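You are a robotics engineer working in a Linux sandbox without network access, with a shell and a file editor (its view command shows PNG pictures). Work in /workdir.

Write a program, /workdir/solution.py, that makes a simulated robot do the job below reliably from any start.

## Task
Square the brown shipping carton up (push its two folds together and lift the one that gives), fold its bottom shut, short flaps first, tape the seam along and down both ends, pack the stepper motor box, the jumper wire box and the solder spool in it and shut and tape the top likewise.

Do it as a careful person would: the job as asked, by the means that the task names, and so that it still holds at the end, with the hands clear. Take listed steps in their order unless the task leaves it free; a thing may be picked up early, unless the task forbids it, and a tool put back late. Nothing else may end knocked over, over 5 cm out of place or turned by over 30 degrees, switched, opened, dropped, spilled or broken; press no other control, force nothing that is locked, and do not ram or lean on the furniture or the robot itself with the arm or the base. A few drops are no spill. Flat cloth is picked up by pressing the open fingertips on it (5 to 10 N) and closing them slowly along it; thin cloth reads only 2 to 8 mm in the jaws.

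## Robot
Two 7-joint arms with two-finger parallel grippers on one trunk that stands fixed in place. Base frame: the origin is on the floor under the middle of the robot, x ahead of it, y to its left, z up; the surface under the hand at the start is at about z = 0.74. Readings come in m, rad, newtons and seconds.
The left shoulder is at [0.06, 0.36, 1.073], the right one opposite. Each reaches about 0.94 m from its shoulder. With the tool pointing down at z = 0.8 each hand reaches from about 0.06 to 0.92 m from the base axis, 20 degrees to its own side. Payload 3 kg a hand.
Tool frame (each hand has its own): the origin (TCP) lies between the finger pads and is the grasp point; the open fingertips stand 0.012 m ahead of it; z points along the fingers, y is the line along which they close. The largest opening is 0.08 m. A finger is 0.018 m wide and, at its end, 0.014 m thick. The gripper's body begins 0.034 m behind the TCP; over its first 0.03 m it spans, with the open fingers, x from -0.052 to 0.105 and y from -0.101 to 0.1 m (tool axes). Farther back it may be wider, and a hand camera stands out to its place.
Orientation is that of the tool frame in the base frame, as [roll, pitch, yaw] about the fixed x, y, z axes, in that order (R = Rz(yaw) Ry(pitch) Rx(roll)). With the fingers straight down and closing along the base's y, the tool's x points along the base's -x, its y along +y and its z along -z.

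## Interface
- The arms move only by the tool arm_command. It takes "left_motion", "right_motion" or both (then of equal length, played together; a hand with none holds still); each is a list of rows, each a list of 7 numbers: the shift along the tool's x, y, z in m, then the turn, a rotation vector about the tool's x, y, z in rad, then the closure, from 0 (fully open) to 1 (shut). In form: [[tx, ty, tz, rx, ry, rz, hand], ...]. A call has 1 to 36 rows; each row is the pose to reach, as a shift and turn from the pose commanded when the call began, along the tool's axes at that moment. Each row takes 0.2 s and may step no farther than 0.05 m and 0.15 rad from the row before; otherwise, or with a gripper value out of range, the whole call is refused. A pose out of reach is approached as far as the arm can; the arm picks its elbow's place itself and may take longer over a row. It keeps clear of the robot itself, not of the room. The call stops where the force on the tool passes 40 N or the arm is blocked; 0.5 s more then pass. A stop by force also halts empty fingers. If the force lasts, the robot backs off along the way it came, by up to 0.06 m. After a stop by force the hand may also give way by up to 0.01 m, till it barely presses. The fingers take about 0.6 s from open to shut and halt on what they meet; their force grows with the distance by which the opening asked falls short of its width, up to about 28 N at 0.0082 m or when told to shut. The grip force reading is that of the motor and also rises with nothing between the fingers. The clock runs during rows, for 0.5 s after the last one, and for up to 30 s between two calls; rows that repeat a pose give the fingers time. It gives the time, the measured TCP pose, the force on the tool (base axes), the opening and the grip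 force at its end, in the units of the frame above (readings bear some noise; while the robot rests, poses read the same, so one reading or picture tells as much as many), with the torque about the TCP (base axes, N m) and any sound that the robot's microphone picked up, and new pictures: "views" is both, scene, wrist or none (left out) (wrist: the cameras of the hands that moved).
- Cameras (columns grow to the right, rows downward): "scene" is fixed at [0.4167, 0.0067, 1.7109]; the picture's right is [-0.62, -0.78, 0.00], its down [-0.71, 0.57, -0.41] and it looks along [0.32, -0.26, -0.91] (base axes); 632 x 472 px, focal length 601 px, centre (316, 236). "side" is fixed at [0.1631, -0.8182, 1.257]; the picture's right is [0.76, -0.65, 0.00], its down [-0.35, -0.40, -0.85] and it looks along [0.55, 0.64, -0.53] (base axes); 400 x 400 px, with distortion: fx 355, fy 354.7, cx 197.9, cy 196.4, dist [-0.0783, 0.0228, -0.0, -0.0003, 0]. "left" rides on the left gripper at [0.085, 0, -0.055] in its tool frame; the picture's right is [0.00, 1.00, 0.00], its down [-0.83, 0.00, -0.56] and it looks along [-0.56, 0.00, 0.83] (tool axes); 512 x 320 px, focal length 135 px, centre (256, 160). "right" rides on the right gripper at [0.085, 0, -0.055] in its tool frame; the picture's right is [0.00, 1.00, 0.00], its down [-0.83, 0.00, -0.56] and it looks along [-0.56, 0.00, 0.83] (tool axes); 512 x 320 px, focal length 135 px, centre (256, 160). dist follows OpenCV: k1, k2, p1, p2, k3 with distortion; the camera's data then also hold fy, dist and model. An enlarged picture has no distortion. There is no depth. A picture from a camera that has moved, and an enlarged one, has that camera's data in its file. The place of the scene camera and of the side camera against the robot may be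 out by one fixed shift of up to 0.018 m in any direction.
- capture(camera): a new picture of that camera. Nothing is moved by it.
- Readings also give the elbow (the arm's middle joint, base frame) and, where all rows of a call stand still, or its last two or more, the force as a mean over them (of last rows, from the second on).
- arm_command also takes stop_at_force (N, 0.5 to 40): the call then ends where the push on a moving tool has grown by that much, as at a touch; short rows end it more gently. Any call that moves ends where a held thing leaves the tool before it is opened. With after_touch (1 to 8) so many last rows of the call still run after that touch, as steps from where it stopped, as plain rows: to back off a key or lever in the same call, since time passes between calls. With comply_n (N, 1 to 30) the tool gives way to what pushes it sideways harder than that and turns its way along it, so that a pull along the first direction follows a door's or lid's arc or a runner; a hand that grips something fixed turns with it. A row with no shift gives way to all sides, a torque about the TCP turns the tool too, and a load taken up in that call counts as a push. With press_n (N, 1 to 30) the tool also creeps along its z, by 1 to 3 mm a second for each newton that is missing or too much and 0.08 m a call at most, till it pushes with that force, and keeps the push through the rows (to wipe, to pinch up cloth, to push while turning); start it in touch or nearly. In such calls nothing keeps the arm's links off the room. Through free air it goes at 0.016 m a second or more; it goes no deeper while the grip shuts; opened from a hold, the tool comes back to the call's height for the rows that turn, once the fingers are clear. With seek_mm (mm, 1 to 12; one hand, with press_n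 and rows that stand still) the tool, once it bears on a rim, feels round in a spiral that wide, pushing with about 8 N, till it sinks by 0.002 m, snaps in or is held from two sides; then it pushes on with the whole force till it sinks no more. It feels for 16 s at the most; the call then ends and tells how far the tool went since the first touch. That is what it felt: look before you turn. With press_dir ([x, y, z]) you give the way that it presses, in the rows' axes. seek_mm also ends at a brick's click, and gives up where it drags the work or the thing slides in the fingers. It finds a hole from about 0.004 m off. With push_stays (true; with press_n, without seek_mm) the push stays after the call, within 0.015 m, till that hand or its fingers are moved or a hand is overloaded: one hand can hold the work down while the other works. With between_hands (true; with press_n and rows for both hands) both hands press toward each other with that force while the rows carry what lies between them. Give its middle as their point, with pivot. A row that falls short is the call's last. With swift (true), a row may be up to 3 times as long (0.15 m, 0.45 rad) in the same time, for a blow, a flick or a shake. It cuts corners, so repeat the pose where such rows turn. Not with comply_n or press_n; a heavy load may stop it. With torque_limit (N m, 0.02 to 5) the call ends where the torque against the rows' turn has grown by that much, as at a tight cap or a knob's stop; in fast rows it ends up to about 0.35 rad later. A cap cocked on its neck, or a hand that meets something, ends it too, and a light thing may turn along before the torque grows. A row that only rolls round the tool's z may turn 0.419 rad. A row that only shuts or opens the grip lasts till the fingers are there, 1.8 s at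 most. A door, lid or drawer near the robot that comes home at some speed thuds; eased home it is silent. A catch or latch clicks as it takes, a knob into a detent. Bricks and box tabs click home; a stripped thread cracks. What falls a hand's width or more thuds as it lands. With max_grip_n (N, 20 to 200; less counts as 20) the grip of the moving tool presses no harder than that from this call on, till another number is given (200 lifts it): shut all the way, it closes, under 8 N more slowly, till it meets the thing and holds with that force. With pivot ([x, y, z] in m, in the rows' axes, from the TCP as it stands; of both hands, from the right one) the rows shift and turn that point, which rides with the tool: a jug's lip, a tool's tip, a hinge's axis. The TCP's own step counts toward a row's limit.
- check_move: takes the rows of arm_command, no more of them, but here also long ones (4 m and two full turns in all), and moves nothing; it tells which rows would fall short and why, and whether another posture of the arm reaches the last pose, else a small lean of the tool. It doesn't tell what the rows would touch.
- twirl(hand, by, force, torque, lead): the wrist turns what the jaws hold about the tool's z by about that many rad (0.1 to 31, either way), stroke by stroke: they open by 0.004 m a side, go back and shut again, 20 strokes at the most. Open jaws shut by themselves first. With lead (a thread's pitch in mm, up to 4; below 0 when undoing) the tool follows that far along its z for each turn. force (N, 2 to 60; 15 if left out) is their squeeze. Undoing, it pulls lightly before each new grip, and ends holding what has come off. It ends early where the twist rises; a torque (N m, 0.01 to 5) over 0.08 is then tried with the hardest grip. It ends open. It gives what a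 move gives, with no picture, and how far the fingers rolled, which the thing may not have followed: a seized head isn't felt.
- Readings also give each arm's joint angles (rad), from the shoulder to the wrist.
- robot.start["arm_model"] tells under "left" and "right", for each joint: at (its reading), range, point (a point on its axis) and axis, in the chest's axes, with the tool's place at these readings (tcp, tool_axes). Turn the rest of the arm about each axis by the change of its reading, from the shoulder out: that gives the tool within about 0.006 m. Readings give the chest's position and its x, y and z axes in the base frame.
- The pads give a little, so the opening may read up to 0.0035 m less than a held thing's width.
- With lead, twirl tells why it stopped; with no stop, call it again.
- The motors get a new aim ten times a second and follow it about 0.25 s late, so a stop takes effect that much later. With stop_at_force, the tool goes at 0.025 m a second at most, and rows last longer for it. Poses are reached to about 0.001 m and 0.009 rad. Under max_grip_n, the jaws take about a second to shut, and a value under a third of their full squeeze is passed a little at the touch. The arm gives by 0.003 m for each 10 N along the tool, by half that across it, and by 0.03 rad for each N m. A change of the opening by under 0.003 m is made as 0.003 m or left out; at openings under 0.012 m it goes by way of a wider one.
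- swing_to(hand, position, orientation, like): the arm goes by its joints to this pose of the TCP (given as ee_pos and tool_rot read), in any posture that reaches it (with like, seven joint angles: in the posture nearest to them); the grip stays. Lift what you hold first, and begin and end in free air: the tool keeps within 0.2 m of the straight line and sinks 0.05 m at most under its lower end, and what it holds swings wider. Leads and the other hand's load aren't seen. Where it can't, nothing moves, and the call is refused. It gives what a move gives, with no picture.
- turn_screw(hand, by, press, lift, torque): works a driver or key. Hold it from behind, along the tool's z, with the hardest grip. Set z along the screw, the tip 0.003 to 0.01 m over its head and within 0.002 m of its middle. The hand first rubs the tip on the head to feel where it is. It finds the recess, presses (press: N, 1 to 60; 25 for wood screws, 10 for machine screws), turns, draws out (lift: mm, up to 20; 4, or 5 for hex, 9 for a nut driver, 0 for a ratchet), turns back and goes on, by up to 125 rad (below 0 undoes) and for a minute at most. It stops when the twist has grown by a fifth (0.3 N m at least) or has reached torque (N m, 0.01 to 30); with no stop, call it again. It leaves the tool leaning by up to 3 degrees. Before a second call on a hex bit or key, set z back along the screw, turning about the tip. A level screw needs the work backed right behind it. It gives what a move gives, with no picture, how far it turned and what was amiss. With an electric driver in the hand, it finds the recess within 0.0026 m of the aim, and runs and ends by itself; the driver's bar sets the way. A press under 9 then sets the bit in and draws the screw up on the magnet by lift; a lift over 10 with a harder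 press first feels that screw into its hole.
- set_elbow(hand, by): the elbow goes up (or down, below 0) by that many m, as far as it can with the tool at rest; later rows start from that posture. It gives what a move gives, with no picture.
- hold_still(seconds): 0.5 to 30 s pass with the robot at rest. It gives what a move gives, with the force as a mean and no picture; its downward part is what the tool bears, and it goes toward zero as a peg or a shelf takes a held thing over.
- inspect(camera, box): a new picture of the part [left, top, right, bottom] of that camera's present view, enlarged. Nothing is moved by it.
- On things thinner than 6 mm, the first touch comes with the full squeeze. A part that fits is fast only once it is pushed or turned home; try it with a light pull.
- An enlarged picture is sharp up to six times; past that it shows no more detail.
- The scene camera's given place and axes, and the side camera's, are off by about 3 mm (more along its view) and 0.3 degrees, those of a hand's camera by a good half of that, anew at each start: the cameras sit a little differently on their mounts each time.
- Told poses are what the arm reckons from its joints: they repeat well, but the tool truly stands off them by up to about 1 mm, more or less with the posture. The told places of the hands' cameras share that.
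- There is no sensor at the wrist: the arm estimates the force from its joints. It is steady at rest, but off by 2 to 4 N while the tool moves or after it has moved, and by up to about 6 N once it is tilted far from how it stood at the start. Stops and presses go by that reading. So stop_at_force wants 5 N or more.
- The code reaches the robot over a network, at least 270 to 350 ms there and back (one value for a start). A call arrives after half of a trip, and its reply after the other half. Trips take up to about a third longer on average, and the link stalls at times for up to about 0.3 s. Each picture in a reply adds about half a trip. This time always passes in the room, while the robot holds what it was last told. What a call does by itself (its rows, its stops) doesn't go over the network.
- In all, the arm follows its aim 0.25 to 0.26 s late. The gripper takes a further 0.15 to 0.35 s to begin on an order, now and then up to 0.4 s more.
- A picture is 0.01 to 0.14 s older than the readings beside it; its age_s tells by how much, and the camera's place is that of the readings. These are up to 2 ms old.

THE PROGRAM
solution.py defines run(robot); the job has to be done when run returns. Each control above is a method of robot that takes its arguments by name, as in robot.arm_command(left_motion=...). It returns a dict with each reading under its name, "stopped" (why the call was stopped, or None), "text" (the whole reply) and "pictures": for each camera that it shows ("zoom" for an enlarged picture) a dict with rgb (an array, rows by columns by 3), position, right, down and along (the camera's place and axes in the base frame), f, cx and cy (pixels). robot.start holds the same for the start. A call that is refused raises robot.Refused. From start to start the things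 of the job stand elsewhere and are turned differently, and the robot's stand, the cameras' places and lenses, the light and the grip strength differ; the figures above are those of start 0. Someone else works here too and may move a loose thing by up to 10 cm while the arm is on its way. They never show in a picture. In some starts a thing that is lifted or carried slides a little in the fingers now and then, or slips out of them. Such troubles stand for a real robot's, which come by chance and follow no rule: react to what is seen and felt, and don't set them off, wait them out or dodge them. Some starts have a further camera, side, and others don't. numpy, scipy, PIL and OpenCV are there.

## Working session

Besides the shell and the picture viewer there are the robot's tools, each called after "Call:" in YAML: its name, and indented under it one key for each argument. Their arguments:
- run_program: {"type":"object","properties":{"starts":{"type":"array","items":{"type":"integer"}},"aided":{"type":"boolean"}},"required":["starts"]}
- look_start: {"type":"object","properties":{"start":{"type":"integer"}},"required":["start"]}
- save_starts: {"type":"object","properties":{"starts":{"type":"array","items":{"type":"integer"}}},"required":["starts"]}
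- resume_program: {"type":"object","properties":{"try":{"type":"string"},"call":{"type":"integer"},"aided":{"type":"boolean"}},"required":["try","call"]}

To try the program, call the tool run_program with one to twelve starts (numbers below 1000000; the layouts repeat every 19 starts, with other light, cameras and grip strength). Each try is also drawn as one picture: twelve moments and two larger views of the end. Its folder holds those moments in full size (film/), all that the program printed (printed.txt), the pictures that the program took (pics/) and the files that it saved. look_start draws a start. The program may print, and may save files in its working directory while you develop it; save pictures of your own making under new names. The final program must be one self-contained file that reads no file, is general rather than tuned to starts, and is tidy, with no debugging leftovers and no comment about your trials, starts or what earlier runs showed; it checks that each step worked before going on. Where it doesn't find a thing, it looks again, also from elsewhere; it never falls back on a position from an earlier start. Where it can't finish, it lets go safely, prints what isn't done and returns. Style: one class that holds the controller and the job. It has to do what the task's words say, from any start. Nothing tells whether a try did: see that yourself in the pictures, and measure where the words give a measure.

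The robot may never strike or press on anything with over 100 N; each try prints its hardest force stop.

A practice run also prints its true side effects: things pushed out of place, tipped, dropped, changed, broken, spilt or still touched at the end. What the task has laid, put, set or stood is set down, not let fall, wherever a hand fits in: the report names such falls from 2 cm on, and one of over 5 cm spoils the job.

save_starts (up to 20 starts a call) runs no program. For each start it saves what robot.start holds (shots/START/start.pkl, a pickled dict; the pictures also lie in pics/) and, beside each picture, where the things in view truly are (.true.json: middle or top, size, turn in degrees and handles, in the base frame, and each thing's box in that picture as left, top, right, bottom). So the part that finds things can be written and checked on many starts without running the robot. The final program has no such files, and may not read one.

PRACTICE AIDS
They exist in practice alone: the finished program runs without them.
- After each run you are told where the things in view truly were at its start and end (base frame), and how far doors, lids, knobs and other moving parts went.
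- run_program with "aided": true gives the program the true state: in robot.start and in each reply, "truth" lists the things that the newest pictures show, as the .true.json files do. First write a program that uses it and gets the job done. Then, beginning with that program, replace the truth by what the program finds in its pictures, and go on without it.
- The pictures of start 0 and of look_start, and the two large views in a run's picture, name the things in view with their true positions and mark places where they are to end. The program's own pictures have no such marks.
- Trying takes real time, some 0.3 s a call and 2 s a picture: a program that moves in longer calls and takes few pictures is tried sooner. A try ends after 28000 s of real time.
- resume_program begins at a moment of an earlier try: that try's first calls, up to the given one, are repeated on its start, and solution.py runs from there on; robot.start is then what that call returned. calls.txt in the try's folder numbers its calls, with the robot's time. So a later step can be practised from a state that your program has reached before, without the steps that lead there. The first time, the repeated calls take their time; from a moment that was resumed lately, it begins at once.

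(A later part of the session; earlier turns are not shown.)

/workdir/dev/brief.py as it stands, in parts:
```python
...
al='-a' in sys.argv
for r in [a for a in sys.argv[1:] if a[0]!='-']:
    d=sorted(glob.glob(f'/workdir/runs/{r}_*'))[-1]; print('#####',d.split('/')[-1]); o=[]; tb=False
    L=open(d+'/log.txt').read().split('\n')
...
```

```bash
cd /workdir; cat src/4_steps.py
```

```text
    # ------------------------------------------------------------------ the flat carton

    def drag_flat(self, centre, goal):
        """Slides the flat carton to the goal under the right hand's open fingertips."""
        press, end = centre + Z * 0.019, goal + Z * 0.019
        self.move(right=(press + Z * 0.15, down(0), 0))
        self.confirm()
        self.move(right=[(press + Z * 0.04,), (press + Z * 0.012, None, None, 0.07), (press, None, None, 0.015)])
        self.move(right=[(end,), (end + Z * 0.12,)], speed=0.12)

    def turn_flat(self, centre, angle):
        """Slides and turns the flat carton along its path under both hands' fingertips."""
        path = flat_path(centre, angle)
        middle = (path[0][1] + path[-1][1]) / 2

        def hands(place, turn, height):
            return [(place + rot(Z, turn - middle) @ Y * side * 0.1 + Z * height, down(turn - middle - side * 90), 0.7)
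                    for side in SIDES.values()]

        self.move_both([hands(*path[0], 0.15), hands(*path[0], 0.09)])
        self.confirm()
        self.move_both(paced(0.1, hands(*path[0], 0.031)) + paced(0.015, hands(*path[0], 0.0195)))
        self.move_both([hands(*pose, 0.0195) for pose in path[1:]], speed=0.1)
        self.move_both([hands(*path[-1], 0.15)])

    def square_up(self, centre, angle, risen=0):
        """Pushes the two folds together, lifts the right one and bends the creases past square.

        centre is that of the carton when flat, risen the angle by which its short walls stand already.
        """
        u = rot(Z, angle) @ X
        across = np.cross(Z, u)
        fixed = centre + u * FLAT_LENGTH / 2
        crease = fixed - u * 0.22
        upright = frame(-Z, u), frame(-Z, -u)

        def beside(clear, height):
            return [(centre + side * u * (FLAT_LENGTH / 2 + clear) + Z * height, axes, 0.3)
                    for side, axes in zip(SIDES.values(), upright)]

        def hands(wall, push=0.0):
            give = u * push / 2400
            tilt = rot(across, np.interp(wall, [20, 45], [0, 22]))
            room = max(0, 0.019 - 0.068 * cos(wall) / sin(wall)) + max(0, wall - 112) * 0.0012
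            stop = fixed + u * (0.018 + room) - give + Z * 0.003 + tilt @ (Z * TIP - u * FINGER_WIDTH / 2)
            lean = rot(across, np.interp(wall, [55, 105], [0, 35]))
            fold = crease - u * (0.15 * cos(wall) + CARD * sin(wall)) + give + Z * (CARD + WIDTH * sin(wall))
            depth = np.interp(wall, [30, 80], [0.005, 0.017])
            return (stop, tilt @ upright[0]), (fold + lean @ (Z * (TIP - depth) - u * FINGER_WIDTH / 2), lean @ upright[1])

        if risen:
            for clear, height in ((0.04, 0.15), (0.03, 0)):
                self.move_both([[(tcp + side * u * clear + Z * height, axes, 0.3)
                                 for side, (tcp, axes) in zip(SIDES.values(), hands(risen))]])
        else:
            self.move_both([beside(0.025, 0.15), beside(0.025, 0.08)])
            self.confirm()
            self.move_both([beside(0.025, 0.04)] + paced(0.05, beside(0.025, 0.015), beside(0.007, 0.015)))
            self.move_both([hands(2, 28)], speed=0.02)
            self.move_both([hands(wall, 28) for wall in range(3, 12)], speed=0.04)
        self.move_both([hands(wall, max(2, 28 * (12 / wall) ** 1.6)) for wall in range(min(max(12, risen), 60), 61, 2)], speed=0.05)
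        self.move_both([hands(wall) for wall in (*range(63, 114, 3), *range(114, 135, 2))], speed=0.08)
        self.call('hold_still', seconds=2)
        self.move(right=[(hands(wall)[1][0] + Z * 0.0006 * (134 - wall),) for wall in range(134, 85, -4)], speed=0.1)
        self.move(left=self.shifted('left', u * 0.04 + Z * 0.2) + (upright[0],),
                  right=self.shifted('right', Z * 0.04 - u * 0.09) + (upright[1],))

    # ------------------------------------------------------------------ turning the carton

    def roll_over(self, centre, yaw, half, hold, goal, last_yaw, swing, lean):
        """Takes the carton between both hands and rolls it a quarter turn away from the robot.

        half is half its size between the hands, hold the point pressed as seen from its centre,
        goal where that centre is set down and swing the height that it needs on the way.
        """
        def hands(middle, turn, roll, clear):
            axes = rot(Z, turn) @ rot(Y, roll)
            poses = []
            for side in SIDES.values():
                tool = frame(-side * Y * cos(lean) + X * sin(lean), -X)
                tcp = touching(hold + side * Y * (half + clear), side * Y, tool, 0.55)
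                poses.append((middle + axes @ tcp, axes @ tool, 0.55))
            return poses

        high = [np.r_[point[:2], TABLE + swing] for point in (centre, goal)]
        self.move_both([hands(centre + Z * 0.1, yaw, 0, 0.07)])
        self.confirm()
        self.move_both([hands(centre, yaw, 0, 0.025)])
        free = self.force('left') - self.force('right')
        self.move_both([hands(centre, yaw, 0, -0.004)], speed=0.04)
        if (self.force('left') - self.force('right') - free) @ rot(Z, yaw) @ Y < 6:
            raise RuntimeError('the carton is not between the hands')
        self.move_both([hands(high[0], yaw, 0, -0.004)], speed=0.1)
        self.move_both([hands(high[0] + (high[1] - high[0]) * part, yaw + (last_yaw - yaw) * part, 90 * part, -0.004)
                        for part in np.linspace(0, 1, 14)[1:]] + [hands(goal + Z * 0.012, last_yaw, 90, -0.004)], speed=0.15)
        self.move_both([hands(goal, last_yaw, 90, -0.004), hands(goal, last_yaw, 90, 0.006)], speed=0.03)
        self.move_both([hands(goal, last_yaw, 90, 0.04), hands(goal + Z * 0.1, last_yaw, 90, 0.07)])

    def swivel(self, centre, yaw, rim):
        """Pinches a long flap and slides the carton round to the station."""
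        def pinch(part, height, closure):
            turn = yaw + (STATION_YAW - yaw) * part
            middle = centre + (STATION - centre) * min(part, 1)
            return middle - rot(Z, turn) @ Y * WIDTH / 2 + Z * (rim - TABLE + height), down(turn), closure

        self.move(right=pinch(0, 0.14, 0.4))
        self.confirm()
        self.move(right=pinch(0, 0.058, 0.4))
        self.grip('right', 1, max_grip_n=20)
        self.move(right=[pinch(part, 0.059, 1) for part in np.r_[np.linspace(0, 1.3, 18), np.linspace(1.3, 1, 5)]])
        self.grip('right', 0.6)
        self.move(right=pinch(1, 0.14, 0.6))

    # ------------------------------------------------------------------ flaps

    def fold_short_flaps(self, centre, yaw, rim):
        """Pushes both short flaps in, and so far down that they stay level when let go."""
        axes = rot(Z, yaw)

        def hands(inward, height, lean=8):
            poses = []
            for side in SIDES.values():
                tool = down(yaw + 90 + side * 90, -lean)
                tips = np.array([side * (LENGTH / 2 - inward), 0, rim - TABLE - CARD + height])
                poses.append((centre + axes @ tips - tool @ Z * TIP, tool, 0.9))
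            return poses

        self.move(**{hand: self.turning(hand, pose[0], yaw + 90 + SIDES[hand] * 90, -8)
                     for hand, pose in zip(SIDES, hands(-0.04, 0.14))})
        self.confirm()
        self.move_both([hands(-0.04, 0.05)])
        self.move_both([hands(-0.02, 0.05), hands(0.01, 0.045), hands(0.036, 0.035), hands(0.039, 0)], speed=0.06)
        self.move_both([hands(0.039, -0.02, 3), hands(0.032, -0.034, 0), hands(0.019, -0.036, 0)], speed=0.03)
        self.move_both([hands(0.034, -0.03, 0), hands(0.039, -0.015), hands(0.036, 0.02), hands(0.02, 0.12)], speed=0.12)

    def on_long_flaps(self, centre, yaw, rim, angle, reach, tool, face, push=0.0, closure=0.0):
        """Both hands on the outer (face 1) or inner (face -1) faces of the long flaps."""
        axes = rot(Z, yaw)
        poses = []
        for side in SIDES.values():
            along = Z * cos(angle) - side * Y * sin(angle)
            normal = face * (side * Y * cos(angle) + Z * sin(angle))
            point = side * Y * WIDTH / 2 + Z * (rim - TABLE) + along * reach + normal * (CARD / 2 - push / STIFFNESS)
            poses.append((centre + axes @ touching(point, normal, tool(side), closure), axes @ tool(side), closure))
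        return poses

    def spread_long_flaps(self, centre, yaw, rim):
        """Bends both long flaps outwards, so that a hand fits into the carton."""
        def hands(angle, reach=0.06, push=0.0):
            return self.on_long_flaps(centre, yaw, rim, angle, reach, lambda side: down(-side * 90, -20), -1, push)

        self.move_both([hands(7, 0.14)])
        self.confirm()
        self.move_both([hands(13, 0.058)])
        self.move_both([hands(angle, 0.056, 5) for angle in range(0, -111, -10)], speed=0.08)
        self.move_both([hands(-70), hands(-35), hands(-25, 0.14)], speed=0.15)

    def fold_long_flaps(self, centre, yaw, rim, first):
        """Pushes both long flaps from the angle first until they lie shut."""
        def hands(angle, push=0.0):
            pitch = np.interp(angle, [60, 90], [60, 55])
            reach = np.interp(angle, [0, 30, 60, 90], [0.06, 0.055, 0.045, 0.04])
            return self.on_long_flaps(centre, yaw, rim, angle, reach, lambda side: down(side * 90, pitch), 1, push)

        self.move_both([[(p + Z * 0.1, axes, closure) for p, axes, closure in hands(first, -130)]])
        self.confirm()
        self.move_both([hands(first, -70)])
        self.move_both([hands(angle, 3) for angle in np.linspace(first, 30, 10)], speed=0.07)
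        self.move_both([hands(angle, 8) for angle in range(40, 91, 10)], speed=0.06)
        self.move_both([hands(90, -130), [(p + Z * 0.1,) for p, _, _ in hands(10, -130)]], speed=0.15)

    def hold_flaps_shut(self, centre, yaw, rim):
        """The left hand presses both long flaps shut at the carton's near end."""
        axes = down(yaw, -8)
        tcp = touching(centre + rot(Z, yaw) @ X * -0.09 + Z * (rim - TABLE + CARD / 2), Z, axes, 0)
        self.move(left=(tcp + Z * 0.11, axes, 0))
        self.confirm()
        self.move(left=(tcp + Z * 0.055,))
        self.move(left=[(tcp + Z * height, None, closure) for height, closure in (
            (0.042, 0.15), (0.032, 0.3), (0.02, 0.4), (-0.005, 0.45))], speed=0.035)

    # ------------------------------------------------------------------ tape

    def take_gun(self, place, yaw):
        """Grips the gun's handle and lifts it. Tells whether it is still in the hand."""
        grip = place + rot(Z, yaw) @ GUN_GRIP + Z * GUN_HEIGHT
        self.move(right=[(grip + Z * 0.03, down(yaw), 0.2), (grip, None, None, 0.06)])
        self.grip('right', 1, max_grip_n=200)
        return self.carry('right', [(grip + Z * 0.02, None, None, 0.05), (grip + Z * 0.06, None, None, 0.12), (grip + Z * 0.2,)])

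    def put_gun_back(self):
        place, yaw = self.gun
        grip = place + rot(Z, yaw) @ GUN_GRIP + Z * GUN_HEIGHT
        if self.carry('right', [(grip + Z * 0.2, down(yaw)), (grip + Z * 0.09,)]):
            self.carry('right', [(grip + Z * 0.015, None, None, 0.06), (grip, None, None, 0.025)])
        self.grip('right', 0.2)
        self.move(right=self.shifted('right', Z * 0.12))

    def run_tape(self, centre, yaw, rim, slant):
        """Rolls tape up the far wall, along the seam and down the near wall, and cuts it there."""
        axes = rot(Z, yaw)
        top = centre + Z * (rim - TABLE + CARD / 2)
        end, radius, sag = (LENGTH + CARD) / 2, ROLLER_RADIUS, 0.0

        def gun(along, height, tilt, aside=0.0):
            return gun_pose(centre, yaw, rim, along, height + sag, tilt, aside, slant)

        self.move(right=[gun(end + 0.035, 0.03, 0), gun(end + 0.03, -TAPE_TAIL, 0)])
        weight = self.force('right')[2]
        self.move(right=[gun(end + 0.002, -TAPE_TAIL, 0), gun(end + 0.002, -0.015, 6), gun(end + 0.002, 0.004, 14),
                         gun(end, radius, 18), gun(end - 0.022, radius, 20), gun(end - 0.022, radius - 0.002, 20)], speed=0.03)
        sag = np.clip((self.force('right')[2] - weight - 7) / STIFFNESS, -0.003, 0.004)
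        self.move(right=gun(end - 0.022, radius - 0.002, 20), speed=0.02)
        steady = axes @ down(-90, -35)
        edge = touching(top + axes @ np.array([0.02, WIDTH / 2 - 0.015, 0]), Z, steady, 0)
        self.move(left=[self.shifted('left', Z * 0.04 - axes @ X * 0.02), (top + axes @ np.array([-0.1, 0.14, 0.08]),),
                        (edge + axes @ Y * 0.06 + Z * 0.05, steady, 0), (edge + Z * 0.012,)])
        self.move(left=(edge - Z * 0.006,), speed=0.03)
        self.move(right=[gun(0.03, 0.008, 28), gun(0.04 - end, 0.007, 42), gun(-end, 0.007, 58)], speed=0.07)
        self.move(right=[gun(-end - out, height, 58) for out, height in (
            (0.008, 0.006), (0.016, 0.001), (0.016, -0.004), (0.003, -0.011), (0.002, -TAPE_TAIL))], speed=0.03)
        self.move(right=gun(-end - 0.006, -TAPE_TAIL, 38), turn=0.3)
        self.move(right=[gun(-end - 0.04, -TAPE_TAIL, 38) + (None, 0.06), gun(-end - 0.04, 0.03, 30), gun(0, 0.05, 0, -0.25)])
        self.move(left=[(edge + Z * 0.02,), (edge + axes @ Y * 0.06 + Z * 0.1,)])
```

```bash
cd /workdir; cat src/5_items.py src/6_job.py
```

```text
    # ------------------------------------------------------------------ the things to pack

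    def things_besides(self, name):
        return [(*self.items[other], SIZES[other]) for other in self.items if other != name]

    def best_grasp(self, name, boxes, lean):
        """The left hand's easiest (yaw, lean) on a thing, or None."""
        place, yaw = self.items[name]
        room, yaw = max((ease('left', place + grip_height(name), yaw + turn, lean, boxes)
                         - abs(wrap(yaw + turn + 70)) / 1e5, yaw + turn) for turn in range(0, 360, SYMMETRY[name]))
        return (yaw, lean) if room > 0 else None

    def packing_grasp(self, name, ignored=None):
        """The grasp with which a thing can be packed when its turn has come, or None."""
        later = list(STACK)[list(STACK).index(name) + 1:]
        boxes = [(*self.items[other], SIZES[other]) for other in later if other in self.items and other != ignored]
        return self.best_grasp(name, boxes + [OPEN_CARTON], STACK[name][2])

    def room_aside(self, name, places, yaw):
        """How far a thing at these places is from where the carton is turned about and worked on."""
        points = outline(name, places, yaw)
        lane = np.array([0.5, 0, TABLE]), 0, (0.36 if name == STEPPER else 0.28, 1, 0.1)
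        turning = np.linalg.norm(points - STATION, axis=-1) - 0.148
        return np.min([turning] + [distance(points, box) for box in [lane] + self.flat_lane], axis=(0, -1))

    def in_the_way(self, name):
        """Whether a thing lies where the carton needs room, or where it can't be taken up for packing."""
        return self.room_aside(name, *self.items[name]) < 0.002 or not self.best_grasp(name, [OPEN_CARTON], STACK[name][2])

    def best_spot(self, name, boxes, lean, aside):
        """(merit, place, yaw) of a free spot where a thing can be set down with this lean and is easy to pack from."""
        places = np.array([(x, y, TABLE) for x in np.arange(0.55, 0.865, 0.01) for y in np.arange(-0.1, 0.215, 0.01)
                           if x < BACKDROP_X - 0.025 or y > BACKDROP_Y + 0.03])
        order = list(STACK)
        later = [(*self.items[other], SIZES[other]) for other in order[order.index(name) + 1:]
                 if other in self.items and not (aside and self.in_the_way(other))]
        hands = [(self.items[other][0] + grip_height(other), down(*self.packing_grasp(other, name)))
                 for other in order[:order.index(name)] if other in self.items and self.packing_grasp(other, name)]
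        tcp, best = places + grip_height(name), (-np.inf, None, None)
        for yaw in range(-195, 31, 15):
            room = np.min([distance(outline(name, places, yaw), box) for box in boxes], axis=(0, -1))
            needed = np.minimum.reduce([ease('left', tcp, yaw, lean, boxes), room - 0.008,
                                        ease('left', tcp, yaw, STACK[name][2], [OPEN_CARTON]) - 0.004])
            if aside:
                needed = np.minimum(needed, self.room_aside(name, places, yaw) - 0.006)
            wanted = np.min([ease('left', tcp, yaw, STACK[name][2], later + [OPEN_CARTON])]
                            + [2 * hand_clearance(point - places, axes, [(0 * Z, yaw, SIZES[name])]) - 0.004
                               for point, axes in hands], axis=0)
            merit = (np.minimum(needed, 0.012) + np.clip(wanted, -0.02, 0.012) + 0.02 * (wanted > 0.004)
                     - np.linalg.norm(places[:, :2] - PARKING[name], axis=1) / 8)
            merit[needed <= 0] = -np.inf
            best = max(best, (merit.max(), places[merit.argmax()], yaw), key=lambda spot: spot[0])
        return best

    def plan_shift(self, name, carton, aside):
        """Which thing to carry with which grasp to which spot, past which boxes, to free the named one; or None."""
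        apart = {other: np.linalg.norm(self.items[other][0] - self.items[name][0]) for other in self.items}
        for mover in sorted(apart, key=apart.get):
            rest = [(*self.items[other], SIZES[other]) for other in self.items if other not in (name, mover)] + [carton]
            boxes = self.things_besides(mover) + [carton]
            grasps = filter(None, (self.best_grasp(mover, boxes, lean) for lean in LEANS))
            if apart[mover] < 0.16 and any(self.best_grasp(name, rest, lean) for lean in LEANS):
                plans = [(*self.best_spot(mover, boxes, grasp[1], aside), grasp) for grasp in grasps]
                _, place, yaw, grasp = max(plans, key=lambda plan: plan[0], default=(None,) * 4)
                if place is not None and (mover == name or np.linalg.norm(place - self.items[mover][0]) > 0.025):
                    return mover, grasp, (place, yaw), boxes
        return None

    def slide_nearer(self, name, boxes):
        """Draws a thing that can't be gripped where it lies to an easier place, under one hand's fingertips."""
        place, yaw = self.items[name]
        shifts = np.array([rot(Z, way) @ X * length for way in range(0, 360, 15) for length in (0.03, 0.06, 0.09, 0.12)])
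        shifts = shifts[(place + shifts)[:, 1] < max(place[1], 0.21) + 0.001]
        tracks = place + shifts[:, None] * np.linspace(0.2, 1, 5)[:, None]
        room = np.min([distance(outline(name, tracks, yaw), box) for box in boxes], axis=(0, 2, 3))
        gain = np.max([ease('left', place + shifts + grip_height(name), yaw + turn, lean, boxes)
                       for turn, lean in product(range(0, 360, SYMMETRY[name]), (0, 25))], axis=0)
        shift = shifts[np.argmax(np.minimum(room, 0.005) * 20 + gain - np.linalg.norm(shifts, axis=1) / 50)]
        point = place + unit(shift) * 0.012 + Z * SIZES[name][2]
        merit, hand, turn, lean = max(
            (ease(hand, point + Z * TIP + np.outer([0, 1], shift), turn, lean, boxes, 0.1).min() - lean / 1e4
             - 0.01 * (hand == 'right'), hand, turn, lean) for hand, turn, lean in product(SIDES, range(0, 360, 15), (0, 20, 35, 45)))
        if merit < -0.018:
            raise RuntimeError(f'the {name} is out of reach')
        press = touching(point, Z, down(turn, lean), 0.85) - Z * 0.003
        self.move_hand(hand, self.turning(hand, press + Z * 0.2, turn, lean) + [(press + Z * 0.07, None, 0.85)])
        self.expect(name, place, yaw)
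        self.confirm(hand)
        self.move_hand(hand, [(press + Z * 0.012, None, None, 0.07), (press, None, None, 0.015),
                              (press + shift, None, None, 0.05), (press + shift + Z * 0.2,)])
        self.items[name] = place + shift, yaw

    def take_item(self, name, yaw, lean):
        """Looks at a thing from close by, grips it and lifts it a little."""
        place, first = self.items[name]
        self.move(left=self.turning('left', np.r_[place[:2], CARRY_HEIGHT], yaw, lean)
                  + [(place + grip_height(name) + Z * 0.065, None, 0)])
        (x, y, seen), sure = self.measure(partial(placed, LOOKS[name]), (*place[:2], first), first_steps(name), ['left'])
        turn = wrap(seen - first, SYMMETRY[name])
        if sure < SURE[name] or np.hypot(x - place[0], y - place[1]) > 0.012 or abs(turn) > 10:
            raise RuntimeError(f'the {name} has been moved')
        self.items[name] = np.array([x, y, TABLE]), seen
        tcp = self.items[name][0] + grip_height(name)
        self.move(left=[(tcp + Z * 0.065, down(yaw + turn, lean)), (tcp + Z * 0.03,), (tcp, None, None, 0.06)])
        self.taken = tcp, yaw + turn, lean
        self.grip('left', 1, max_grip_n=20)
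        self.carry_item([(tcp + Z * 0.02, None, None, 0.05)])

    def carry_item(self, path):
        if not self.carry('left', path):
            raise RuntimeError('the thing is no longer in the fingers')

    def set_down(self, tcp):
        """Lowers the thing in the left hand until it stands, and lets go of it."""
        self.move(left=(tcp - Z * 0.006,), speed=0.02, stop_at_force=6, may_stop=True)
        self.grip('left', 0)
        self.move(left=[self.shifted('left', Z * 0.03) + (None, None, 0.08), (np.r_[tcp[:2], CARRY_HEIGHT],)])

    def put_item_back(self):
        tcp, yaw, lean = self.taken
        above = np.r_[self.aim['left'][0][:2], CARRY_HEIGHT]
        if self.carry('left', [(above,)] + self.turning('left', np.r_[tcp[:2], CARRY_HEIGHT], yaw, lean, lean, above)
                      + [(tcp + Z * 0.02, None, None, 0.1)]):
            self.set_down(tcp)

    def shift_item(self, name, grasp, spot, boxes):
        """Carries a thing to a spot, no higher than it has to."""
        self.take_item(name, *grasp)
        start, end = self.items[name][0], spot[0]
        track = np.linspace(start, end, 30)
        in_line = [box[2][2] for box in boxes if distance(track, box).min() < 0.13]
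        lift = grip_height(name) + Z * (max(in_line, default=0) + 0.018)
        turn = spot[1] - grasp[0]
        self.carry_item([(start + lift,)] + self.turning('left', end + lift, spot[1], grasp[1], grasp[1], start + lift)
                        + [(end + grip_height(name) + Z * 0.015, None, None, 0.1)])
        self.set_down(end + grip_height(name))
        self.items[name] = end, self.items[name][1] + turn

    def make_way(self, name, carton, aside):
        """Makes one move towards getting a thing out of the carton's way, or to where it can be taken up."""
        plan = self.plan_shift(name, carton, aside)
        if plan:
            self.shift_item(*plan)
        else:
            self.slide_nearer(name, self.things_besides(name) + [carton])

    def lower_into(self, name):
        """Carries the thing in the left hand into the carton."""
        across, floor, lean = STACK[name]
        centre, yaw = self.carton
        above = np.r_[self.aim['left'][0][:2], CARRY_HEIGHT]
        tcp = centre + rot(Z, yaw) @ Y * across + Z * floor + grip_height(name)
        self.carry_item([(above,)] + self.turning('left', np.r_[tcp[:2], CARRY_HEIGHT], yaw - 90, lean, lean, above))
        self.carry_item([(tcp + Z * 0.07, None, None, 0.15), (tcp + Z * 0.025, None, None, 0.04)])
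        self.set_down(tcp)

    # ------------------------------------------------------------------ the job
    # Each stage first looks. It tells True if it sees its work done, and otherwise works on it.

    def lay_ready(self):
        """Moves the things out of the way, and then the flat carton into place."""
        centre, angle = self.flat = self.find_flat(self.flat)
        path = flat_path(centre, angle)
        self.flat_lane = [(*pose, (FLAT_LENGTH, FLAT_WIDTH, 0.013)) for pose in path + flat_path(*path[-1])]
        self.items = {name: self.find(name, ['left'], self.items.get(name)) for name in STACK}
        self.go_home()
        self.expect(FLAT, centre, angle)
        waiting = [name for name in STACK if self.in_the_way(name)]
        if waiting:
            self.make_way(waiting[0], self.flat_lane[0], aside=True)
        elif abs(angle - 90) < 6 and np.linalg.norm(centre - FLAT_PLACE) < 0.012:
            return True
        elif np.linalg.norm((centre - SHOULDER)[:2]) > 0.77:
            self.drag_flat(centre, TURNING_PLACE)
            self.flat = TURNING_PLACE, angle
        else:
            self.turn_flat(centre, angle)
            self.flat = path[-1]

    def square_carton(self):
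        offset = X * (FLAT_LENGTH - LENGTH) / 2
        if self.lying is not None:
            middle, angle, wall = self.find_lying()
            if wall > 68:
                return True
            if wall > 12:
                return self.square_up(middle - rot(Z, angle) @ offset, angle, int(wall))
        if self.lay_ready():
            centre, angle = self.flat
            self.lying = (*(centre + rot(Z, angle) @ (offset + X * 0.015))[:2], angle, 80)
            self.square_up(centre, angle)

    def turn_bottom_up(self):
        if self.carton:
            with suppress(LookupError):
                return bool(self.find_standing(RIM_BOTTOM_UP, 0, 0))
        middle, angle, wall = self.find_lying()
        self.carton = None
        middle = middle - rot(Z, angle) @ X * WIDTH * cos(wall) / 2 + Z * 0.0785
        self.roll_over(middle, angle - 90, 0.113, Z * 0.042, STATION + Z * 0.126, 0, 0.165, 0)
        self.carton = STATION, 90

    def line_up(self):
        centre, yaw, _, _ = self.find_standing(RIM_BOTTOM_UP, 0, 0)
        if abs(yaw - STATION_YAW) < 8 and np.linalg.norm(centre - STATION) < 0.02:
            return True
        self.swivel(centre, yaw, RIM_BOTTOM_UP)
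        self.carton = STATION, STATION_YAW

    def open_wide(self, rim):
        centre, yaw, _, long = self.find_standing(rim, 0, -25)
        if long < -35:
            return True
        self.spread_long_flaps(centre, yaw, rim)

    def shut_short_flaps(self, rim):
        centre, yaw, short, _ = self.find_standing(rim, 30, -50)
        if short > 55:
            return True
        self.fold_short_flaps(centre, yaw, rim)

    def shut_long_flaps(self, rim):
        centre, yaw, _, long = self.find_standing(rim, 88, -5)
        if long > 25:
            return True
        self.fold_long_flaps(centre, yaw, rim, int(long) - 6)

    def fetch_gun(self, centre, yaw, rim):
        """Brings the gun, straight in the jaws, to the carton's far end. Gives its slant in them."""
        seen, self.gun = self.gun, None
        for _ in range(10):
            seen = self.find(GUN, ['right'], seen)
            for _ in range(3):
                hover = seen[0] + rot(Z, seen[1]) @ GUN_GRIP + Z * 0.13
                self.move(right=(hover, down(seen[1]), 0))
                seen = self.find(GUN, ['right'], seen)
                if np.linalg.norm(seen[0] + rot(Z, seen[1]) @ GUN_GRIP + Z * 0.13 - self.aim['right'][0]) < 0.02:
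                    break
            self.gun = self.gun or seen
            if self.take_gun(*seen) and self.carry('right', [gun_pose(centre, yaw, rim, 0, 0.05, 0, aside=-0.25)]):
                slant = handle_slant(self.view('right'))
                if slant is not None and abs(slant) < 8:
                    return slant
            self.put_gun_back()
        raise RuntimeError('the tape gun does not stay straight in the fingers')

    def tape_seam(self, rim):
        centre, yaw, _, long = self.find_standing(rim, 88, 60)
        if long > 75:
            return True
        self.hold_flaps_shut(centre, yaw, rim)
        self.run_tape(centre, yaw, rim, self.fetch_gun(centre, yaw, rim))
        self.put_gun_back()

    def turn_upright(self):
        centre, yaw, _, _ = self.find_standing(RIM_BOTTOM_UP, 90, 90)
        self.roll_over(centre + Z * 0.126, yaw, 0.078, 0 * Z, STATION + Z * 0.113, STATION_YAW, 0.182, 15)
        self.expect(ON_END, STATION, STATION_YAW)
        self.roll_over(STATION + Z * 0.113, STATION_YAW, 0.078, Z * 0.01 - X * 0.03, STATION + Z * 0.052, STATION_YAW, 0.14, 15)
        self.carton = STATION, STATION_YAW
        self.go_home()
        return bool(self.find_standing(RIM_UPRIGHT, 0, 0))

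    def pack(self, name):
        self.find_standing(RIM_UPRIGHT, 0, -50)
        if name not in self.items:
            self.peek('scene')
            return True
        self.items = {other: self.find(other, ['left'], self.items[other]) for other in self.items}
        self.go_home()
        grasp = self.packing_grasp(name)
        if not grasp:
            return self.make_way(name, OPEN_CARTON, aside=False)
        self.take_item(name, *grasp)
        self.lower_into(name)
        self.peek('left')
        del self.items[name]

    def stages(self):
        closing = {rim: [(f"fold the {end}'s short flaps", partial(self.shut_short_flaps, rim)),
                         (f"fold the {end}'s long flaps", partial(self.shut_long_flaps, rim)),
                         (f'tape the {end}', partial(self.tape_seam, rim))]
                   for rim, end in ((RIM_BOTTOM_UP, 'bottom'), (RIM_UPRIGHT, 'top'))}
        return [('square the carton up', self.square_carton),
                ('turn it bottom up', self.turn_bottom_up), ('line it up', self.line_up),
                ("open the bottom's long flaps", partial(self.open_wide, RIM_BOTTOM_UP)), *closing[RIM_BOTTOM_UP],
                ('turn it upright', self.turn_upright), ("open the top's long flaps", partial(self.open_wide, RIM_UPRIGHT)),
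                *((f'pack the {name}', partial(self.pack, name)) for name in STACK), *closing[RIM_UPRIGHT]]

    def back_off(self):
        """Sets down what the hands hold and takes them clear."""
        if self.holds('right'):
            self.put_gun_back()
        if self.holds('left'):
            self.put_item_back()
        self.move(**{hand: [(None, None, 0)] * 3 + [self.shifted(hand, Z * 0.1 * (self.aim[hand][0][2] < 1.03))] for hand in SIDES},
                  may_stop=True)
        self.go_home()

    def see_through(self, stage):
        troubles = 0
        for _ in range(20):
            try:
                self.go_home()
                if stage():
                    return
            except (RuntimeError, self.robot.Refused) as trouble:
                print(f'Starting over, since {trouble}.')
                troubles += 1
                if troubles > 5:
                    break
                self.back_off()
        raise RuntimeError('it failed again and again')
```

```bash
cd /workdir; tail -15 runs/047_start1/log.txt | cut -c1-220; echo; tail -25 runs/047_start3/log.txt | cut -c1-220
```

```text
!! Starting over, since the solder spool has been moved.
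Traceback (most recent call last):
  File "solution.py", line 1236, in run
    try: main(b)
         ~~~~^^^
  File "solution.py", line 1239, in main
    def main(b): b.job()
                 ~~~~~^^
  File "solution.py", line 1226, in job
    s.stage_no = i; s.save(); log(f'== {i} {st[i][0]} @{s.n} t{s.reading["time_s"]:.0f}'); s.see_through(st[i][1])
                                                                                           ~~~~~~~~~~~~~^^^^^^^^^^
  File "solution.py", line 1115, in see_through
    raise RuntimeError('it failed again and again')
RuntimeError: it failed again and again


!! Starting over, since the stepper motor box has been moved.
#104 t148 back_off |l e[0,0,1] F[-1,0,0] |r e[0,0,0] F[-1,-1,0]
#105 t150 go_home |l e[-1,0,-1] F[-1,2,-1]
#106 t151 go_home |l e[0,0,-1] F[0,1,-2]
   m108 loca lr q96 (0.572,-0.241,95) d0 flat car err(-0,0,0.2)
   m109 loca l q96 (0.777,0.201,-360) d0 jumper w err(-2,-0,0.0)
   m110 loca l q72 (0.680,0.211,-225) d0 solder s err(-1,0,0.0)
   m111 loca l q93 (0.546,0.083,152) d0 stepper  err(-2,1,-0.5)
#112 t158 take_item |l e[0,0,0] F[-2,0,-2]
   m113 take l q22 (0.549,0.085,153) d3 stepper  err(1,3,-0.2)
!! Starting over, since the stepper motor box has been moved.
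Traceback (most recent call last):
  File "solution.py", line 1236, in run
    try: main(b)
         ~~~~^^^
  File "solution.py", line 1239, in main
    def main(b): b.job()
                 ~~~~~^^
  File "solution.py", line 1226, in job
    s.stage_no = i; s.save(); log(f'== {i} {st[i][0]} @{s.n} t{s.reading["time_s"]:.0f}'); s.see_through(st[i][1])
                                                                                           ~~~~~~~~~~~~~^^^^^^^^^^
  File "solution.py", line 1115, in see_through
    raise RuntimeError('it failed again and again')
RuntimeError: it failed again and again
```

```bash
cd /workdir; python3 - <<'P'
s=open('dev/brief.py').read()
s=s.replace("""for r in [a for a in sys.argv[1:] if a[0]!='-']:
    d=sorted(glob.glob(f'/workdir/runs/{r}_*'))[-1]; print""","""for d in [d for a in sys.argv[1:] if a[0]!='-' for d in sorted(glob.glob(f'/workdir/runs/{a}' if 'start' in a else f'/workdir/runs/{a}_*'))]:
    print""")
open('dev/brief.py','w').write(s)
P
python3 dev/brief.py 047_start1 047_start3 | cut -c1-150 | head -50; ls runs/047_start1/ | head -50; cat tmp/mont.py
```

```text
##### 047_start1
[0]@6 t4
   m37 take l q33 (0.504,0.134,0) d2 solder s err(-1,1,0.0)
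!! Starting over, since the solder spool has been moved.
   m47 take l q31 (0.504,0.134,0) d2 solder s err(-1,1,0.0)
!! Starting over, since the solder spool has been moved.
   m57 take l q28 (0.504,0.135,0) d2 solder s err(-1,2,0.0)
!! Starting over, since the solder spool has been moved.
   m67 take l q27 (0.504,0.135,0) d3 solder s err(-1,2,0.0)
!! Starting over, since the solder spool has been moved.
   m77 take l q29 (0.504,0.135,0) d2 solder s err(-1,2,0.0)
!! Starting over, since the solder spool has been moved.
   m87 take l q30 (0.504,0.135,0) d2 solder s err(-1,2,0.0)
!! Starting over, since the solder spool has been moved.
RuntimeError: it failed again and again
##### 047_start3
[0]@6 t5
   m44 loca l q84 (0.711,-0.061,0) d1 solder s err(-5,2,0.0)
   m63 take l q22 (0.550,0.086,153) d4 stepper  err(2,4,-0.2)
!! Starting over, since the stepper motor box has been moved.
   m73 take l q23 (0.549,0.086,153) d4 stepper  err(1,4,-0.1)
!! Starting over, since the stepper motor box has been moved.
   m83 take l q23 (0.549,0.085,153) d3 stepper  err(1,3,-0.3)
!! Starting over, since the stepper motor box has been moved.
   m93 take l q23 (0.550,0.087,153) d5 stepper  err(2,5,-0.0)
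!! Starting over, since the stepper motor box has been moved.
   m103 take l q22 (0.549,0.085,153) d4 stepper  err(1,3,-0.1)
!! Starting over, since the stepper motor box has been moved.
   m113 take l q22 (0.549,0.085,153) d3 stepper  err(1,3,-0.2)
!! Starting over, since the stepper motor box has been moved.
RuntimeError: it failed again and again
calls.txt
film
film.png
log.txt
m010.jpg
m013.jpg
m016.jpg
m019.jpg
m021.jpg
m032.jpg
m033.jpg
m034.jpg
m035.jpg
m037.jpg
m042.jpg
m043.jpg
m044.jpg
m045.jpg
m047.jpg
m052.jpg
m053.jpg
m054.jpg
m055.jpg
m057.jpg
m062.jpg
m063.jpg
m064.jpg
m065.jpg
m067.jpg
m072.jpg
m073.jpg
m074.jpg
m075.jpg
m077.jpg
m082.jpg
m083.jpg
m084.jpg
m085.jpg
m087.jpg
pics
printed.txt
solution.py
states.pkl
import sys
from PIL import Image
# usage: mont.py out cols scale files...
out,cols,sc=sys.argv[1],int(sys.argv[2]),float(sys.argv[3])
ims=[Image.open(f).convert('RGB') for f in sys.argv[4:]]
ims=[i.resize((int(i.width*sc),int(i.height*sc)),Image.LANCZOS) for i in ims]
w=max(i.width for i in ims);h=max(i.height for i in ims)
W=Image.new('RGB',(w*cols,h*((len(ims)+cols-1)//cols)))
for k,i in enumerate(ims): W.paste(i,((k%cols)*w,(k//cols)*h))
W.save(out)
```

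```bash
cd /workdir; ls runs/047_start1/pics | tail -5; python3 tmp/mont.py tmp/a.png 2 1 runs/047_start1/m037.jpg runs/047_start3/m063.jpg runs/047_start1/m034.jpg runs/047_start3/m111.jpg
```

```text
099_zoom.png
100_zoom.json
100_zoom.png
103_zoom.json
103_zoom.png
```

View /workdir/tmp/a.png

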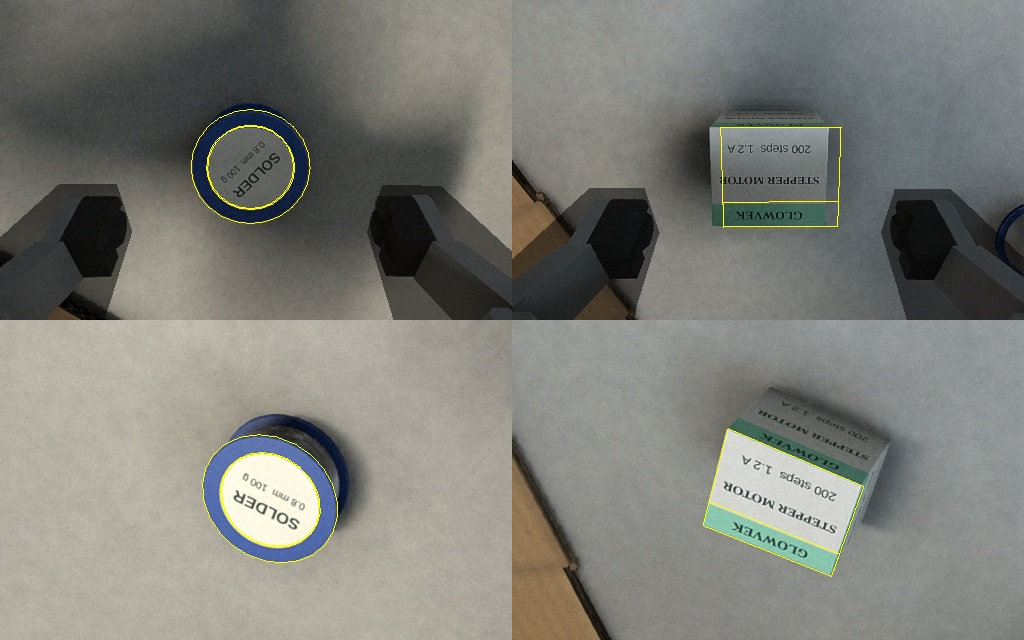

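```bash
cd /workdir; grep -n "== 1" runs/047_start7/log.txt; awk '/square_up/{f=1} f' runs/047_start7/log.txt | cut -c1-170 | head -64
```

```text
67:== 1 turn it bottom up @77 t121
#62 t84 square_up |l e[0,0,1] F[0,-1,1] |r e[0,1,0] F[0,0,0]
   m64 conf lr q92 (0.555,-0.086,90) d3 flat car err(2,1,0.1)
#65 t87 square_up |l e[0,1,1] F[0,6,1] |r e[0,-2,0] F[1,-8,1]
#66 t89 square_up |l e[1,11,1] F[-2,26,5] |r e[0,-11,0] F[1,-29,2]
#67 t91 square_up |l e[1,11,1] F[-1,27,4] |r e[1,-11,1] F[0,-26,1]
#68 t97 square_up |l e[1,1,1] F[0,2,-1] |r e[0,-2,2] F[0,-5,2]
#69 t104 square_up |l e[0,0,0] F[-2,-1,0] |r e[1,0,2] F[1,-2,1]
#71 t110 square_up |r e[0,0,0] F[0,0,-1]
#72 t112 square_up |l e[0,1,0] F[-1,-2,1] |r e[0,1,0] F[0,0,-1]
#73 t114 go_home |l e[0,0,0] F[-1,0,2] |r e[0,0,0] F[0,1,0]
#74 t118 go_home |l e[0,-1,-1] F[1,0,1]
#75 t121 go_home |r e[0,1,0] F[0,0,0]
   m77 loca lr q96 (0.557,0.008,90,80) d10 lying_ca err(3,12,-0.2) T bw:99
== 1 turn it bottom up @77 t121
   m79 loca lr q95 (0.557,0.008,90,80) d0 lying_ca err(3,12,-0.4) T bw:99
#80 t127 roll_over |l e[0,-1,0] F[0,-2,1] |r e[-1,1,0] F[2,-1,1]
   m82 conf lr q93 (0.553,0.010,90,80) d4 lying_ca err(-1,14,-0.4) T bw:99
#83 t129 roll_over |l e[-1,-1,0] F[-1,-2,2] |r e[-1,0,0] F[1,-1,0]
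#84 t131 roll_over |l e[0,5,0] F[-2,10,4] |r e[0,-4,1] F[1,-10,5]
#85 t133 roll_over |l e[0,5,-1] F[0,7,-1] |r e[0,-5,0] F[0,-10,-3]
#86 t136 roll_over |l e[0,5,-1] F[0,6,1] |r e[0,-5,0] F[0,-9,1]
#87 t139 roll_over |l e[0,0,0] F[0,-3,1] |r e[0,0,0] F[2,0,0]
#88 t141 roll_over |l e[0,0,0] F[-1,-3,0] |r e[0,0,0] F[2,-1,-1]
#89 t142 go_home |l e[0,0,-1] F[0,-2,1] |r e[0,0,0] F[1,-2,-1]
#90 t145 go_home |l e[0,0,0] F[0,0,0]
#91 t148 go_home |r e[0,0,0] F[1,0,-1]
   m93 loca lr q96 (0.582,-0.041,89,-1,1,1) d2 standing err(3,-2,-0.8) T bw:90
== 2 line it up @93 t148
   m95 loca lr q96 (0.582,-0.041,89,-1,0,0) d0 standing err(3,-1,-1.0) T bw:90
#96 t154 swivel |r e[1,0,0] F[0,0,0]
   m98 conf lr q84 (0.580,-0.036,89,-1,0,0) d5 standing err(1,3,-1.0) T bw:90
#99 t156 swivel |r e[0,0,0] F[0,0,1]
#100 t159 swivel |r e[0,0,0] F[0,0,1] gap3.4
#101 t164 swivel |r e[0,0,0] F[0,-2,0] gap3.4
#102 t166 swivel |r e[0,0,0] F[0,-2,0]
#103 t167 swivel |r e[0,0,0] F[2,-2,-1]
#104 t169 go_home |r e[0,0,0] F[1,0,0]
#105 t171 go_home |r e[0,0,0] F[0,0,0]
   m107 loca lr q94 (0.602,-0.040,18,8,5,-1) d22 standing err(6,-4,-3.6) T bw:100
#108 t174 swivel |r e[0,1,0] F[0,-1,1]
   m110 conf lr q76 (0.601,-0.039,18,8,5,-1) d2 standing err(5,-3,-3.6) T bw:100
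#111 t176 swivel |r e[0,0,0] F[0,-1,0]
#112 t180 swivel |r e[0,0,0] F[1,0,0] gap3.4
#113 t185 swivel |r e[0,0,0] F[0,-1,0] gap3.4
#114 t187 swivel |r e[0,0,0] F[0,-1,0]
#115 t188 swivel |r e[0,0,1] F[1,-1,0]
#116 t190 go_home |r e[0,0,0] F[1,2,1]
#117 t192 go_home |r e[0,0,0] F[0,0,0]
   m119 loca lr q95 (0.593,-0.042,22,19,-1,1) d13 standing err(4,-2,0.4) T bw:106
== 3 open the bottom's long flaps @119 t192
   m121 loca lr q89 (0.594,-0.049,35,10,-10,-0) d7 standing err(5,-9,12.7) T bw:106
#122 t198 spread_long_ |l e[0,-1,0] F[-1,1,0] |r e[0,0,0] F[0,-2,1]
   m124 conf lr q74 (0.594,-0.043,35,10,-10,-0) d6 standing err(5,-3,12.7) T bw:106
!! Starting over, since a move was cut short (stopped in row 2 (right hand): the force on the tool passed its limit at 40 N (the readings are from after the stop); the co
#125 t200 spread_long_ |l e[0,0,0] F[0,-2,1] |r e[0,0,0] F[0,-1,4] stopped in row 2 (right hand): the force on the tool passed its limit at 40 N (the readings are from af
#126 t203 back_off |l e[-1,0,1] F[-1,-2,0] |r e[0,0,0] F[0,-1,0]
#127 t205 go_home |l e[1,0,1] F[-2,-1,2] |r e[1,0,-1] F[1,-1,0]
#128 t208 go_home |l e[0,0,0] F[0,-2,0]
#129 t212 go_home |r e[0,0,0] F[1,1,0]
   m131 loca lr q89 (0.597,-0.044,40,2,-5,-2) d6 standing err(9,-4,17.5) T bw:106
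#132 t218 spread_long_ |l e[-1,-1,0] F[-1,0,0] |r e[0,0,0] F[0,0,0]
   m134 conf lr q70 (0.595,-0.043,40,2,-5,-2) d2 standing err(7,-3,17.5) T bw:106
!! Starting over, since a move was cut short (stopped in row 2 (right hand): the force on the tool passed its limit at 40 N (the readings are from after the stop); the co
#135 t220 spread_long_ |l e[0,0,0] F[0,-1,0] |r e[0,0,0] F[0,0,2] stopped in row 2 (right hand): the force on the tool passed its limit at 40 N (the readings are from aft
```

```bash
cd /workdir; python3 tmp/mont.py tmp/a.png 1 1.1 runs/047_start7/m095.jpg runs/047_start7/m119.jpg; grep -n "def fold_short_flaps" -A24 runs/040_start2/solution.py
```

```text
286:    def fold_short_flaps(self, centre, yaw, rim):
287-        """Pushes both short flaps in, and far enough down that they stay level when let go."""
288-        axes = rot(Z, yaw)
289-
290-        def hands(inward, height):
291-            poses = []
292-            for side, turn in ((1, -128), (-1, 52)):
293-                tool = down(yaw + turn, -self.LEAN)
294-                tips = np.array([side * (LENGTH / 2 - inward), -side * 0.012, rim - TABLE - CARD + height])
295-                poses.append((centre + axes @ tips - tool @ Z * TIP, tool, 1))
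296-            return poses
297-
298-        self.move_both([hands(-0.04, 0.11), hands(-0.04, 0.05)])
299-        self.move_both([hands(-0.02, 0.05), hands(0.01, 0.045), hands(0.036, 0.035), hands(0.039, 0)], speed=0.06)
300-        self.move_both([hands(0.039, -0.022), hands(0.034, -0.031), hands(0.028, -0.035)], speed=0.03)
301-        self.move_both([hands(0.039, -0.02), hands(0.036, 0.02), hands(0.02, 0.12)], speed=0.15)
302-
303-    def on_long_flaps(self, centre, yaw, rim, angle, reach, tool, face, push=0.0, closure=0.0):
304-        """Both hands on the outer (face 1) or inner (face -1) faces of the long flaps."""
305-        axes = rot(Z, yaw)
306-        poses = []
307-        for side in SIDES.values():
308-            along = Z * cos(angle) - side * Y * sin(angle)
309-            normal = face * (side * Y * cos(angle) + Z * sin(angle))
310-            point = side * Y * WIDTH / 2 + Z * (rim - TABLE) + along * reach + normal * (CARD / 2 - push / STIFFNESS)
```

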